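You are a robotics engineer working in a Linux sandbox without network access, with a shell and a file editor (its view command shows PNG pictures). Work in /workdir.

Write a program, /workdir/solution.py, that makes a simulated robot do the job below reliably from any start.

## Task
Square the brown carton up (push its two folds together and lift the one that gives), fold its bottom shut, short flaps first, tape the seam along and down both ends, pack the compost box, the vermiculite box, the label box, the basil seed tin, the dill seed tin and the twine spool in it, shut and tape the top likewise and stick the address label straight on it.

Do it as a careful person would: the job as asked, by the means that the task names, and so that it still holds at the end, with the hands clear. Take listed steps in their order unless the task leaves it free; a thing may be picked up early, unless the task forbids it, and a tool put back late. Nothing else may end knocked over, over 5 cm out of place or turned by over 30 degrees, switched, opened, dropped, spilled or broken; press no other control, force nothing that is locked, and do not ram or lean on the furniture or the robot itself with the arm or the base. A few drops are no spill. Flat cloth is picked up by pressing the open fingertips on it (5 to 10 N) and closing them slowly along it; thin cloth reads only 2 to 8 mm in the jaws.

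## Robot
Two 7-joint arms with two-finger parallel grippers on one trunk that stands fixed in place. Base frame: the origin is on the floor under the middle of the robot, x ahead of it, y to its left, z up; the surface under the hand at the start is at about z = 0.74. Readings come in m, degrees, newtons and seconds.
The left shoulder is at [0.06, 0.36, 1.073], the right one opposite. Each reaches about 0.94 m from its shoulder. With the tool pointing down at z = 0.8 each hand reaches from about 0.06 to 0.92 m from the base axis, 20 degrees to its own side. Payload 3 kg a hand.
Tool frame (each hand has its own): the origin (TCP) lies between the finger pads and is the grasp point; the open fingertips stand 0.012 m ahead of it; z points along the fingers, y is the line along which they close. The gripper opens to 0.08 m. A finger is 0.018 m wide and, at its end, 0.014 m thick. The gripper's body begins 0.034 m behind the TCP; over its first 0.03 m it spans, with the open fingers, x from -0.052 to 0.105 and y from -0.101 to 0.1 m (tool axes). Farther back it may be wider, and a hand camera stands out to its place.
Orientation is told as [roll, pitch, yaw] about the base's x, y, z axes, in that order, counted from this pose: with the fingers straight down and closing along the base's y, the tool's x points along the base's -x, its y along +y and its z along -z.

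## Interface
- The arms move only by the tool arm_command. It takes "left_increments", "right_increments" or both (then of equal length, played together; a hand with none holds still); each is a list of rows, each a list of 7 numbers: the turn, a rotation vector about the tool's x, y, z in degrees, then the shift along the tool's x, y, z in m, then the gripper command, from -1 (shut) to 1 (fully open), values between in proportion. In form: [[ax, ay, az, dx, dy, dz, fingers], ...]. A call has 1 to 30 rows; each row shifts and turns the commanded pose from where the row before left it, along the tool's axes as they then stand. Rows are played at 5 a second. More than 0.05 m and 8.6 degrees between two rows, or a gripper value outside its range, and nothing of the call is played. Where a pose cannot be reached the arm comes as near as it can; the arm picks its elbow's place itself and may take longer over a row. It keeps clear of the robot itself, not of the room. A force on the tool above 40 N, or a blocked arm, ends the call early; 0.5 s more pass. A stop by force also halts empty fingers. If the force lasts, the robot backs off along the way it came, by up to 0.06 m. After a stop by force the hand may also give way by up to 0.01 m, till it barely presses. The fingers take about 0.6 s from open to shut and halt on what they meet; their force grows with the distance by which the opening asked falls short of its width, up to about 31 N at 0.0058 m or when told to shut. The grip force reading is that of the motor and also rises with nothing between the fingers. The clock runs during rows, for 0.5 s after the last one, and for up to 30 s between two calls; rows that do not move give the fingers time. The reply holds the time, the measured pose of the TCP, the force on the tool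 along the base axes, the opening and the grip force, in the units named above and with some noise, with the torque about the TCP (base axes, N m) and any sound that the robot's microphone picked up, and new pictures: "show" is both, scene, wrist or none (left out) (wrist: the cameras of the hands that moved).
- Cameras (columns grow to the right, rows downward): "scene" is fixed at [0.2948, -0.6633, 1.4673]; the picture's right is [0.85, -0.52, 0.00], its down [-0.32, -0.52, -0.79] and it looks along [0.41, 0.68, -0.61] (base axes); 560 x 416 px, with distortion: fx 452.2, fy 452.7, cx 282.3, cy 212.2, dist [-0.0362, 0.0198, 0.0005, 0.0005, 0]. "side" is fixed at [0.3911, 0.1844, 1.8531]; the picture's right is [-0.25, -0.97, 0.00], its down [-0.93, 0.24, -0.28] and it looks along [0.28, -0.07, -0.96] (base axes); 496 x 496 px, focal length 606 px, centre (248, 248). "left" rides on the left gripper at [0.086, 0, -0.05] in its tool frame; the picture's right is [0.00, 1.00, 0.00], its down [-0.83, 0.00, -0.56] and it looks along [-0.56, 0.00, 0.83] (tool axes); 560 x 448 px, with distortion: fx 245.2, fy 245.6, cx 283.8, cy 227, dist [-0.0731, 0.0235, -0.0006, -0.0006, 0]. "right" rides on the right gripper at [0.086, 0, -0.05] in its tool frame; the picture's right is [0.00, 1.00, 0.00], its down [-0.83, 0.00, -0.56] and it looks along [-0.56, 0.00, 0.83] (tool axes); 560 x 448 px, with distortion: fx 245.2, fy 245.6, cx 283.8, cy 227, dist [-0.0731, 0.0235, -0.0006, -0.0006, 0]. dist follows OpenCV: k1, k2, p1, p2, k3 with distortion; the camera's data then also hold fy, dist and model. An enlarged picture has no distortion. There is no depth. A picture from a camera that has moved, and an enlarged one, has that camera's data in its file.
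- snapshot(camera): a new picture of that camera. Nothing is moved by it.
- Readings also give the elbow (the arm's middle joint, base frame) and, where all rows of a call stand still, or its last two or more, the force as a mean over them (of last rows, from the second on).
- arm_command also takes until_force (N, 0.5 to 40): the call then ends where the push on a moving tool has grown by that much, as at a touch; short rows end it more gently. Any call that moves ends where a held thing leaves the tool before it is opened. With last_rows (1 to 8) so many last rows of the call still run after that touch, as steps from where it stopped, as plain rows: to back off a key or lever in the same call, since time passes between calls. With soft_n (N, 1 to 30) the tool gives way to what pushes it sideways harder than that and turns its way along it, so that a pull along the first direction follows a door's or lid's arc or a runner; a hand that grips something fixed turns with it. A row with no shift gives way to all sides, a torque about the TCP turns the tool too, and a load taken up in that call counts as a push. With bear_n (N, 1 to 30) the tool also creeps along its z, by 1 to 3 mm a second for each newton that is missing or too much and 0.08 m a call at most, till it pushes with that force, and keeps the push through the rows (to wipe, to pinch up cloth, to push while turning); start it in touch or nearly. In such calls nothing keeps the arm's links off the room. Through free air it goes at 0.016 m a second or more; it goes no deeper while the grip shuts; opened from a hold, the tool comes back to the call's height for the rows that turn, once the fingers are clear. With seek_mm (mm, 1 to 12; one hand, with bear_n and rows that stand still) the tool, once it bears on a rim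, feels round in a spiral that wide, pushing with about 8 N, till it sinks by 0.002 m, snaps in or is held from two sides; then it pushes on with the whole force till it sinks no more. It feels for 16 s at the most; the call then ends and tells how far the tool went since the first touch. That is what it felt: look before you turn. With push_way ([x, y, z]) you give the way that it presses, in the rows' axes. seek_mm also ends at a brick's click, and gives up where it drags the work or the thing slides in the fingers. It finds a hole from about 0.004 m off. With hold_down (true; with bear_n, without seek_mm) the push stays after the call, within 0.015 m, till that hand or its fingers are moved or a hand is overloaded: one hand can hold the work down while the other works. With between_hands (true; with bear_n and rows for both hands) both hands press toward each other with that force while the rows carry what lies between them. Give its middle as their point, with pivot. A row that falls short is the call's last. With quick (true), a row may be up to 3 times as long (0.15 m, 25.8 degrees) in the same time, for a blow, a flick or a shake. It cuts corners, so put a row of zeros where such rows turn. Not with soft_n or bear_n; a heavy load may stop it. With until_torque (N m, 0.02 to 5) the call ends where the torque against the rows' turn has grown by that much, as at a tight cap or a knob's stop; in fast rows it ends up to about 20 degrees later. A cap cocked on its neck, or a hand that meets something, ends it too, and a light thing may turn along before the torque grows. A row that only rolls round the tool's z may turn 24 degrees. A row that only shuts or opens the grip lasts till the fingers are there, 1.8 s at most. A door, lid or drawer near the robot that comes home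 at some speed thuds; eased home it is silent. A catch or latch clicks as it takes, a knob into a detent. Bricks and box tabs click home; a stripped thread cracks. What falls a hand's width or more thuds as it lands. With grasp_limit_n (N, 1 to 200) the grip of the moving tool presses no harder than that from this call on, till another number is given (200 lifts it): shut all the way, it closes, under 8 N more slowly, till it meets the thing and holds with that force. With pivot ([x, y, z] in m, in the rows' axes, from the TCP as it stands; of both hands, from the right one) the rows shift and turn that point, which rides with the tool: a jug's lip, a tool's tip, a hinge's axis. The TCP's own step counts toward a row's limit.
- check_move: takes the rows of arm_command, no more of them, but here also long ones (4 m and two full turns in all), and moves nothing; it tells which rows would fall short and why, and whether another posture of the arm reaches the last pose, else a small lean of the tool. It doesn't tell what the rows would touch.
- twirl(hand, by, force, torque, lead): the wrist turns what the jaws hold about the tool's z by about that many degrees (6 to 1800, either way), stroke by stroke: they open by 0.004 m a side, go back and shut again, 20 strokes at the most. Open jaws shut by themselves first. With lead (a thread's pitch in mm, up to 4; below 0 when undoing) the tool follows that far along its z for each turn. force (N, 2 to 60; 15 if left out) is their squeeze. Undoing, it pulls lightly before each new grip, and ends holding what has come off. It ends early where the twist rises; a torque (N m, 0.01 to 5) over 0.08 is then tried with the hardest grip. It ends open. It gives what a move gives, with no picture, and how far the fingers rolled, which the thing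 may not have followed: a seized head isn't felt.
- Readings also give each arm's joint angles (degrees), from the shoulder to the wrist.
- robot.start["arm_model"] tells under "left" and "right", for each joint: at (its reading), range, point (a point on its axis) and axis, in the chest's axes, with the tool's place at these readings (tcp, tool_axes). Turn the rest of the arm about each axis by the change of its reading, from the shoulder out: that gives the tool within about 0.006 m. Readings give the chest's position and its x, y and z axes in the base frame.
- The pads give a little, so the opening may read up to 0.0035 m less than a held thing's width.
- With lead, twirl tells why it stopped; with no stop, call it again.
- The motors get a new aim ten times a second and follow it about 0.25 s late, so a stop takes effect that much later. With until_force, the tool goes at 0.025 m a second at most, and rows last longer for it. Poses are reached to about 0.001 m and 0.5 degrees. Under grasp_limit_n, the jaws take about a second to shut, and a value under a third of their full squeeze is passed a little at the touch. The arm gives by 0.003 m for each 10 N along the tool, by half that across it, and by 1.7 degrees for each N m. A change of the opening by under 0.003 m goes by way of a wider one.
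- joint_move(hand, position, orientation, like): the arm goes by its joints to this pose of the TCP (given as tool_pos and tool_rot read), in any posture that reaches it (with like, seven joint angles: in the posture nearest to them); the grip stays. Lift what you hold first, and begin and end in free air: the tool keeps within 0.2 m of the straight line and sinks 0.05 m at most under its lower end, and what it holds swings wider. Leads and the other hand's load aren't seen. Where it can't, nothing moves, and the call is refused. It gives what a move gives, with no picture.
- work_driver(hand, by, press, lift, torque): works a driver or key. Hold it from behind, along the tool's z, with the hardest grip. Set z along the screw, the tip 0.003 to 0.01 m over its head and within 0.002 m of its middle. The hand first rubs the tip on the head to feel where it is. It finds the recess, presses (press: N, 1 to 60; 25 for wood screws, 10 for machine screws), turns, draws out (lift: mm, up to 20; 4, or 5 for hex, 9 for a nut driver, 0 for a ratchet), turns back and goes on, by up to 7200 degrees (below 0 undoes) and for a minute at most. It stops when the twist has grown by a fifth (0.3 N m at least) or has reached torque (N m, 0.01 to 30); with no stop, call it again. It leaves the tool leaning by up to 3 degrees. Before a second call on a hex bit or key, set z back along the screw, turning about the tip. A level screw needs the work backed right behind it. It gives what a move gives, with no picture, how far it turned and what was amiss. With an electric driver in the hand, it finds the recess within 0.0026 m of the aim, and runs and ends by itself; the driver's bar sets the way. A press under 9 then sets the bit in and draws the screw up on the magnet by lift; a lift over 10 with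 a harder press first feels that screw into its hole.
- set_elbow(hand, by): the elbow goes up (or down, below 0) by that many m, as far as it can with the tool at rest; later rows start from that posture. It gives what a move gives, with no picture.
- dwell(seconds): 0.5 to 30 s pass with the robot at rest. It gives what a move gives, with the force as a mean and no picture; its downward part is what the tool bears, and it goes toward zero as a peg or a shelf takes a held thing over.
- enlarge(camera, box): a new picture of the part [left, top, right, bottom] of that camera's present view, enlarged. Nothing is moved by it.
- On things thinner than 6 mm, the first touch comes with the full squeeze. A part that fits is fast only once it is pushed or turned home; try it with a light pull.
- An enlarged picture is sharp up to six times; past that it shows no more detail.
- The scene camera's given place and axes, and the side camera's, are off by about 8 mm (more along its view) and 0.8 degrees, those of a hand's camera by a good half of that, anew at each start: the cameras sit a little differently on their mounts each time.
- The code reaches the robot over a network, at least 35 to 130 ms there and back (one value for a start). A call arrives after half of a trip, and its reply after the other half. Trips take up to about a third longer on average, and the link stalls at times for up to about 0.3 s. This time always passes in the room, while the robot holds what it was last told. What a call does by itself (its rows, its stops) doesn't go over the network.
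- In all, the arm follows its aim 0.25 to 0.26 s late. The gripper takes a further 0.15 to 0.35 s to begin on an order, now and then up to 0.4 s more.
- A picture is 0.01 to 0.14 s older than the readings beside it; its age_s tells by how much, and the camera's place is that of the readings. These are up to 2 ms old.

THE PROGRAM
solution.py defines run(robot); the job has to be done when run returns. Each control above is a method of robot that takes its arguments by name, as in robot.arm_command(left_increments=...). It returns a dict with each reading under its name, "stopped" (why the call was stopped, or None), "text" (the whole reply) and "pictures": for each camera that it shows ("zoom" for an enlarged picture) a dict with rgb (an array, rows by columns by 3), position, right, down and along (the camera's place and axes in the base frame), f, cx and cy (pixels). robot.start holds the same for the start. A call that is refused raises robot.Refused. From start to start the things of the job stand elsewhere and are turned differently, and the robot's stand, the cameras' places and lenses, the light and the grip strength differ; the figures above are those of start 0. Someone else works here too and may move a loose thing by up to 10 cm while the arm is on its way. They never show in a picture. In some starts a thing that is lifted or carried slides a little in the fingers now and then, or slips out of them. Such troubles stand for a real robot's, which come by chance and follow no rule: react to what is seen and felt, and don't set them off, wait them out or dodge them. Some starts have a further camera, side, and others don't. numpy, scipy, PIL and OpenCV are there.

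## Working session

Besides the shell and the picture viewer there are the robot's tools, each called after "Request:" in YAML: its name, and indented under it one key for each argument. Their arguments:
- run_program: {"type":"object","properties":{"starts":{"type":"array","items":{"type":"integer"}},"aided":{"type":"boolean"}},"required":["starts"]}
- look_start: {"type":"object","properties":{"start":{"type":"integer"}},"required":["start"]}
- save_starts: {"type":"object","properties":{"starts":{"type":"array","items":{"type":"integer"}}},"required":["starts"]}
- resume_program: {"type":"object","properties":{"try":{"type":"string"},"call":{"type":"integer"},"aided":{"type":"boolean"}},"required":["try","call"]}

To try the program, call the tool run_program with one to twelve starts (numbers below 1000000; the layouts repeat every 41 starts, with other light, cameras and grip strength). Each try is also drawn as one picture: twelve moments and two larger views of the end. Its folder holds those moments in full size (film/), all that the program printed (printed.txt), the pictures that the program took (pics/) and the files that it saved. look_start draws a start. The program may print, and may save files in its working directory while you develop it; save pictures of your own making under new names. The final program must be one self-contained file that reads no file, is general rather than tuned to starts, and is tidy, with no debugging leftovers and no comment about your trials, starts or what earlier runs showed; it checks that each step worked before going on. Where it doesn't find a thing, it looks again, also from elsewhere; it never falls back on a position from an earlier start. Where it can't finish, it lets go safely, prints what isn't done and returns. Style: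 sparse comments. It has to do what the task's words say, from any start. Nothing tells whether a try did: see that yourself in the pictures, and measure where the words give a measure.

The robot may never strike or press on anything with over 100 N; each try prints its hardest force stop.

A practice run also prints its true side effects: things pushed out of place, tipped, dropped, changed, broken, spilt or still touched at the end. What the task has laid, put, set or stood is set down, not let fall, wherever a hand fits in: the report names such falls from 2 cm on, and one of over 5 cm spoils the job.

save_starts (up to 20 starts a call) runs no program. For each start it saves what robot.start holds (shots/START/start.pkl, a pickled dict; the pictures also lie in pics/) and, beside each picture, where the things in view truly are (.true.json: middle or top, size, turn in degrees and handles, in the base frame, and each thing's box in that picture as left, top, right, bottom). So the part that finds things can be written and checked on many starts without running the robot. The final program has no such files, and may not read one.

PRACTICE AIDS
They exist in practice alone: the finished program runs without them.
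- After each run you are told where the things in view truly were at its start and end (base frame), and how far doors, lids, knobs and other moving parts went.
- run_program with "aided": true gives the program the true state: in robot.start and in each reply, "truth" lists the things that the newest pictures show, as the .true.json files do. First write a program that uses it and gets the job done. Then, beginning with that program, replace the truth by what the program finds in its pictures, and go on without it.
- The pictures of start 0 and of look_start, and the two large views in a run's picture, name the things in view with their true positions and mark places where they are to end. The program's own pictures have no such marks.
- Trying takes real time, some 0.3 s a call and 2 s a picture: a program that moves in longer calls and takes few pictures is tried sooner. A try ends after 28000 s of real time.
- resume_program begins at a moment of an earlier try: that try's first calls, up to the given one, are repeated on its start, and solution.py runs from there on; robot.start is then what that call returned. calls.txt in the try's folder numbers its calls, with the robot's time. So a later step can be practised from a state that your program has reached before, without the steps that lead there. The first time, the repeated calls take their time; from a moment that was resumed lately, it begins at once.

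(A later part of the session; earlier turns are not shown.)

```bash
cd /workdir; wc -l src/*.py
```

```text
   73 src/a_geom.py
  338 src/b_arm.py
  324 src/c_see.py
  117 src/d_things.py
  126 src/e_plan.py
  876 src/f_job.py
   90 src/z_dev.py
 1944 total
```

```bash
cd /workdir; cat src/a_geom.py src/b_arm.py
```

```text
"""Squares, folds, tapes, packs and labels the brown carton."""
import contextlib
import itertools
import math
from collections import namedtuple

import cv2
import numpy as np
from scipy.ndimage import map_coordinates
from scipy.optimize import least_squares
from scipy.spatial import ConvexHull
from scipy.spatial.transform import Rotation

X, Y, Z = np.eye(3)
HANDS = ('left', 'right')
SIDE = {'left': 1, 'right': -1}
OTHER = {'left': 'right', 'right': 'left'}
TABLE = 0.74


class Failed(Exception):
    pass


def vec(*a):
    return np.array(a, float)


def unit(v):
    v = np.asarray(v, float)
    return v / (np.linalg.norm(v, axis=-1, keepdims=True) + 1e-12)


def dist(a, b=0):
    return float(np.linalg.norm(np.asarray(a) - b))


def cos(a):
    return math.cos(math.radians(a))


def sin(a):
    return math.sin(math.radians(a))


def heading(a):
    return vec(cos(a), sin(a), 0)


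def bearing(v):
    return math.degrees(math.atan2(v[1], v[0]))


def wrap(a, period=360):
    return (a + period / 2) % period - period / 2


def level(p, z):
    return vec(p[0], p[1], z)


def turn(axis, a):
    return Rotation.from_rotvec(unit(axis) * math.radians(a)).as_matrix()


def angle_about(a, b, axis):
    return np.degrees(np.arctan2((np.cross(a, b) * axis).sum(-1), (a * b).sum(-1)))


def frame(z, x):
    z = unit(z)
    x = unit(x - z * (x @ z))
    return np.column_stack([x, np.cross(z, x), z])


# ---------------------------------------------------------------- the arms

DOWN = np.diag([-1.0, 1.0, -1.0])
CHEST = vec(0, 0, 1.073)
SHOULDER = {h: vec(0.06, 0.36 * SIDE[h], 1.073) for h in HANDS}
JOINT_MIN = vec(-164, -99, -164, 6, -164, -33, -209)
JOINT_MAX = vec(164, 99, 164, 174, 164, 179, 119)
CAMERA = vec(0.086, 0, -0.05)
CAMERA_AXES = vec((0, -0.827, -0.5623), (1, 0, 0), (0, -0.5623, 0.827))
TIP = 0.012
OPEN, SHUT = 0.08, 0.0


def leaning(out, angle):
    """Fingers down, the hand leaning toward out, its camera on that side."""
    return frame(-Z * cos(angle) - out * sin(angle), out)


HOME = {h: (level(SHOULDER[h] + 0.55 * heading(10 * SIDE[h]), 1.08), leaning(SIDE[h] * Y, 0)) for h in HANDS}
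HOME_POSTURE = vec(-10, 0, 0, 117, 0, 63, -100)


def inner_tip_at(point, R, gap=None):
    return point - R @ vec(-0.009, 0, TIP), R, gap


def outer_tip_at(point, R, gap=None):
    return point - R @ vec(0.009, 0, TIP), R, gap


def shifted(pose, by):
    return (pose[0] + by, *pose[1:])


def looking(eye, target, right):
    along = unit(target - eye)
    right = unit(right - along * (right @ along))
    u, _, v = np.linalg.svd(np.column_stack([right, np.cross(along, right), along]) @ CAMERA_AXES.T)
    return eye - u @ v @ CAMERA, u @ v


def margins(q):
    margin = np.minimum(q - JOINT_MIN, JOINT_MAX - q)
    margin[:, 3] = np.minimum(margin[:, 3] * 1.5, q[:, 3] - 35)
    return margin.min(1)


def twisted(q):
    return (q[:, 2] / 60) ** 2 + (q[:, 4] / 60) ** 2


def postures(hand, p, R):
    """Joint angles that reach a pose, one set for each step of the last joint, with their margins to the limits."""
    m = -SIDE[hand]
    q7 = np.arange(-205, 118, 3.0)
    c, s = np.cos(np.radians(m * q7))[:, None], np.sin(np.radians(m * q7))[:, None]
    x, y, z = R.T
    axis6, offset6 = s * x + c * y, s * y - c * x
    wrist = p - 0.207 * z - 0.088 * offset6 - SHOULDER[hand]
    d, e = np.linalg.norm(wrist, axis=-1), unit(wrist)
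    upper, fore = math.hypot(0.316, 0.0825), math.hypot(0.384, 0.0825)
    found = []
    with np.errstate(invalid='ignore'):
        at_wrist = np.arccos((fore ** 2 + d * d - upper ** 2) / (2 * fore * d)) + math.atan(0.0825 / 0.384)
        at_shoulder = np.arccos((upper ** 2 + d * d - fore ** 2) / (2 * upper * d)) + math.atan(0.0825 / 0.316)
        ez, ex = e @ z, (e * offset6).sum(-1)
        for branch in (1, -1):
            bend = (np.arctan2(ex, ez) + branch * np.arccos(np.cos(at_wrist) / np.hypot(ez, ex)))[:, None]
            axis5 = np.cos(bend) * z + np.sin(bend) * offset6
            up = -unit(axis5 - e * (axis5 * e).sum(-1, keepdims=True))
            axis3 = np.cos(at_shoulder)[:, None] * e + np.sin(at_shoulder)[:, None] * up
            axis4 = np.cross(up, e)
            q1, q2 = np.degrees(np.arctan2(axis3[:, 1], axis3[:, 0])), np.degrees(np.arccos(axis3[:, 2]))
            q3, q6 = angle_about(unit(np.cross(Z, axis3)), axis4, axis3), angle_about(axis5, z, axis6)
            rest = [angle_about(axis3, axis5, axis4), m * angle_about(axis4, axis6, axis5), (q6 + 90) % 360 - 90, q7]
            found += [np.stack([m * q1, q2, m * q3, *rest], -1),
                      np.stack([m * (q1 % 360 - 180), -q2, m * (q3 % 360 - 180), *rest], -1)]
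    q = np.vstack(found)
    q = q[margins(q) > 0]
    return q, margins(q)


def natural(hand, p, R):
    """The least twisted posture at a pose, and its margin."""
    q, margin = postures(hand, p, R)
    if not len(q):
        return None, -1
    i = np.argmin((20 / (margin + 2)) ** 2 + twisted(q))
    return q[i], margin[i]


def between(poses, step=0.03, sweep=6):
    out = [poses[0][:2]]
    for (p, R, *_), (q, Q, *_) in zip(poses, poses[1:]):
        spin = Rotation.from_matrix(Q @ R.T).as_rotvec()
        n = max(1, math.ceil(max(dist(p, q) / step, math.degrees(dist(spin)) / sweep) - 1e-6))
        out += [(p + (q - p) * t, Rotation.from_rotvec(spin * t).as_matrix() @ R) for t in np.arange(1, n + 1) / n]
    return out


def kinematics(model, q):
    """The tool's places, axes and Jacobians at many postures."""
    R, t, points, axes = np.tile(np.eye(3), (len(q), 1, 1)), CHEST, [], []
    for angle, at, point, axis in zip(q.T, model['at'], np.array(model['point']), unit(model['axis'])):
        points.append(R @ point + t)
        axes.append(R @ axis)
        R = R @ Rotation.from_rotvec(np.outer(np.radians(angle - at), axis)).as_matrix()
        t = points[-1] - R @ point
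    tcp = R @ model['tcp'] + t
    return tcp, R @ np.transpose(model['tool_axes']), np.dstack([np.cross(axes, tcp - points), axes]).transpose(1, 2, 0)


def followed(model, q, poses):
    """The arm follows poses with the least joint motion: where that takes these postures, and their least margins."""
    least = np.full(len(q), 90.0)
    for p, R, *_ in poses:
        for _ in range(2):
            tcp, axes, jacobian = kinematics(model, q)
            miss = np.c_[p - tcp, Rotation.from_matrix(R @ axes.transpose(0, 2, 1)).as_rotvec()]
            q = q + np.degrees(np.linalg.pinv(jacobian) @ miss[..., None])[..., 0]
        least = np.minimum(least, margins(q))
    return q, least


def route(model, hand, start, approach, work, elbow):
    """A smooth chain of postures to one that gets through the work; elbow: how far the upper arm is to lean outward."""
    q, cost, history = np.array([start], float), np.zeros(1), []
    for p, R in approach:
        before, (q, margin) = q, postures(hand, p, R)
        if not len(q):
            raise Failed(f'the {hand} arm cannot reach there')
        jump = np.abs(q[:, None] - before).max(-1)
        total = cost + (jump / 15) ** 2 + (jump / 25) ** 6
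        cost = total.min(1) + 0.3 * (20 / (margin + 2)) ** 2
        history.append((q, total.argmin(1)))
    kept = np.where(np.abs(q[:, None] - q).max(-1) < 10, followed(model, q, work)[1], np.inf).min(1)
    cost += 4 * (20 / (np.maximum(kept, 0) + 2)) ** 2 - np.minimum(kept, 0) + 5 * twisted(q)
    cost += 5 * np.maximum(0, elbow + q[:, 1] * np.sin(np.radians(q[:, 0]))) * (elbow > 0)
    i, chain = cost.argmin(), []
    for q, back in history[::-1]:
        chain.insert(0, q[i])
        i = back[i]
    return np.array(chain)


def swing(hand, start, roll, goal):
    """Poses on a straight way to the goal that wind the last joint the way it can go; also its end angle."""
    (p0, R0), (p, R) = start[:2], goal[:2]
    axis = np.cross(R0[:, 2], R[:, 2])
    tip = math.degrees(math.atan2(dist(axis), R0[:, 2] @ R[:, 2]))
    twist = angle_about(turn(axis, tip) @ R0[:, 0], R[:, 0], R[:, 2])
    roll -= SIDE[hand] * wrap(bearing(p - SHOULDER[hand]) - bearing(p0 - SHOULDER[hand]))
    if abs(twist) > 25:
        twist += 360 * round(((roll + 45) * SIDE[hand] - twist) / 360)
    n = max(1, math.ceil(max(dist(p, p0) / 0.045, math.hypot(twist, tip) / 7.9)))
    way = [(p0 + (p - p0) * t, turn(axis, tip * t) @ R0 @ turn(Z, twist * t)) for t in np.arange(1, n + 1) / n]
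    way[0] += tuple(goal[2:])
    return way, roll - twist * SIDE[hand]


class Arms:
    """Moves the hands through poses (place, axes and, if it is to change, the opening) in the base frame."""

    def __init__(self, robot):
        self.robot, self.last, self.models = robot, robot.start, robot.start['arm_model']
        self.mount = {h: np.zeros(9) for h in HANDS}
        self.opening = {h: OPEN for h in HANDS}
        self.aim = {}
        self.heard = ''
        for hand in HANDS:
            self.resync(hand)

    def place(self, hand):
        return vec(*self.last[hand + '_tool_pos']) - self.mount[hand][6:]

    def axes(self, hand):
        return Rotation.from_euler('xyz', self.last[hand + '_tool_rot'], degrees=True).as_matrix() @ DOWN

    def force(self, hand):
        return vec(*self.last[hand + '_contact_force'])

    def gap(self, hand):
        return self.last[hand + '_finger_gap']

    def joints(self, hand):
        return vec(*self.last[hand + '_joint angles'])

    def resync(self, hand):
        R = self.axes(hand)
        push = R.T @ self.force(hand)
        give = R @ (push * (0.00015, 0.00015, 0.0003)) if dist(push) > 2.5 else 0
        self.aim[hand] = (self.place(hand) - give, R)

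    def by(self, hand, *shifts):
        return [shifted(self.aim[hand], s) for s in shifts]

    def rows(self, hand, goal, n):
        p, R = self.aim[hand]
        if len(goal) > 2 and goal[2] is not None:
            self.opening[hand] = goal[2]
        spin = Rotation.from_matrix(R.T @ goal[1]).as_rotvec() / n
        out = []
        for _ in range(n):
            out.append([*np.degrees(spin), *(R.T @ (goal[0] - p) / n), min(1, self.opening[hand] / 0.04 - 1)])
            R = R @ Rotation.from_rotvec(spin).as_matrix()
        self.aim[hand] = goal[:2]
        return [[float(x) for x in row] for row in out]

    def go(self, ways, step=0.046, sweep=8.1, hold=0, **options):
        """Plays the hands' lists of poses side by side; tells whether an asked-for touch ended it."""
        rows = {h: [] for h in ways}
        for i in range(max(map(len, ways.values()))):
            goals = {h: way[min(i, len(way) - 1)] for h, way in ways.items()}
            n = max(len(between([self.aim[h], goal], step, sweep)) - 1 for h, goal in goals.items())
            for h, goal in goals.items():
                rows[h] += self.rows(h, goal, n)
        for h in ways:
            rows[h] += [[0.0] * 6 + rows[h][-1][6:]] * hold
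        self.heard, stopped = '', None
        for i in range(0, max(map(len, rows.values())), 30):
            self.last = self.robot.arm_command(**{h + '_increments': r[i:i + 30] for h, r in rows.items()}, **options)
            self.heard += self.last['text']
            stopped = self.last['stopped']
            if stopped:
                break
        for h in ways:
            if stopped or 'bear_n' in options or dist(self.place(h), self.aim[h][0]) > 0.004 + 0.0004 * dist(self.force(h)):
                self.resync(h)
        if stopped and 'as was asked' not in stopped:
            raise Failed(stopped.split(';')[0])
        return bool(stopped)

    def move(self, hand, *poses, **options):
        return self.go({hand: list(poses)}, **options)

    def shift(self, hand, *shifts, **options):
        return self.go({hand: self.by(hand, *shifts)}, **options)

    def grip(self, hand, opening, hold=4):
        self.move(hand, (*self.aim[hand], opening), hold=hold)

    def press(self, hand, pose, force, hold, **options):
        """Goes to the pose while bearing straight down with the force."""
        self.move(hand, pose, hold=hold, bear_n=force, push_way=(self.aim[hand][1].T @ -Z).tolist(), **options)

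    def touch(self, hand, pose, way, force, step=0.004):
        """Feels along the way for what is expected at the pose; tells how far beyond it that lay (inf: nowhere)."""
        beyond = -np.inf
        for _ in range(4):
            if not self.move(hand, shifted(pose, way), step=step, until_force=force):
                return np.inf
            before, beyond = beyond, (self.place(hand) - pose[0]) @ unit(way)
            if beyond > -0.004 or beyond - before < 0.0015:
                break
        return beyond

    def wait(self, seconds):
        self.last = self.robot.dwell(seconds=seconds)

    def arrived(self, hand, pose, slack=0.008):
        return (dist(self.place(hand), pose[0]) < slack
                and Rotation.from_matrix(self.axes(hand).T @ pose[1]).magnitude() < 7.5 * slack)

    def steer(self, hand, way, work=(), elbow=0):
        """Follows the way by short joint moves, ending in a posture that suits the work."""
        model, reached = self.models[hand], 0
        approach = [self.aim[hand]] * 5 + between([self.aim[hand]] + way) + [way[-1][:2]] * 3
        chain = route(model, hand, self.joints(hand), approach, between(way[-1:] + list(work)), elbow)
        for k, pose in enumerate(approach):
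            if k + 1 < len(approach):
                straight = kinematics(model, np.linspace(self.joints(hand), chain[k + 1], 5))[0]
                aside = np.linalg.norm(straight[:, None] - [a[0] for a in approach[reached:k + 2]], axis=-1).min(1).max()
                if aside < 0.03 and np.abs(chain[k + 1] - self.joints(hand)).max() < 55:
                    continue
            if self.joint_move(hand, pose, chain[k]):
                reached = k
        if not self.arrived(hand, way[-1]):
            self.move(hand, *approach[reached:], hold=1)
        if not self.arrived(hand, way[-1]):
            raise Failed(f'the {hand} arm did not get into its posture')
        self.aim[hand] = way[-1][:2]

    def fly(self, ways, work=None, hold=0):
        """Moves through free air; by the joints where the arm would meet a limit on the way or in the work after it."""
        work, legs, easy = work or {}, {}, {}
        for h, way in ways.items():
            q = self.joints(h)
            legs[h], roll = [self.aim[h]], q[6] + q[4] * cos(q[5])
            for goal in way:
                leg, roll = swing(h, legs[h][-1], roll, goal)
                legs[h] += leg
            q, least = followed(self.models[h], q[None], legs[h][1:])
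            if least[0] > 1 and followed(self.models[h], q, between(way[-1:] + work.get(h, [])))[1][0] > (7 if h in work else 4):
                easy[h] = legs[h][1:]
        if easy:
            self.go(easy, hold=hold)
        for h in sorted(ways, key=lambda h: h in easy):
            if h not in easy:
                self.steer(h, legs[h][1:], work.get(h, ()))
            elif not self.arrived(h, ways[h][-1]):
                self.steer(h, ways[h][-1:], work.get(h, ()))
            if ways[h][-1][2:] not in ((), (None,), (self.opening[h],)):
                self.grip(h, ways[h][-1][2], 2)

    def travel(self, goals, height, work=None, hold=0):
        """Flies to the goals, crossing the table at the given height."""
        def aloft(hand, p):
            out = level(p - SHOULDER[hand], 0)
            return p if p[2] >= height else level(SHOULDER[hand] + unit(out) * np.clip(dist(out), 0.36, 0.64), height)

        ways = {}
        for h, goal in goals.items():
            p, R = self.aim[h]
            ways[h] = [(p + min(0.06, max(0, height - p[2])) * Z, R), (aloft(h, p), R)] if p[2] < height - 0.01 else []
            ways[h] += [(aloft(h, goal[0]), *goal[1:]), goal] if goal[0][2] < height else [goal]
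        self.fly(ways, work, hold)

    def joint_move(self, hand, pose, posture):
        angles = Rotation.from_matrix(pose[1] @ DOWN.T).as_euler('xyz', degrees=True)
        try:
            self.last = self.robot.joint_move(hand=hand, position=(pose[0] + self.mount[hand][6:]).tolist(),
                                              orientation=angles.tolist(), like=posture.tolist())
        except self.robot.Refused:
            return False
        self.resync(hand)
        if self.last['stopped']:
            raise Failed(self.last['stopped'].split(';')[0])
        return True

    def unwind(self, hand):
        """At home the upper arm can stand upright, where it turns freely."""
        if abs(self.joints(hand)[1]) > 12:
            self.last = self.robot.set_elbow(hand=hand, by=0.4)
            self.resync(hand)
        if np.abs(self.joints(hand) - HOME_POSTURE).max() > 25:
            self.joint_move(hand, HOME[hand], HOME_POSTURE)
```

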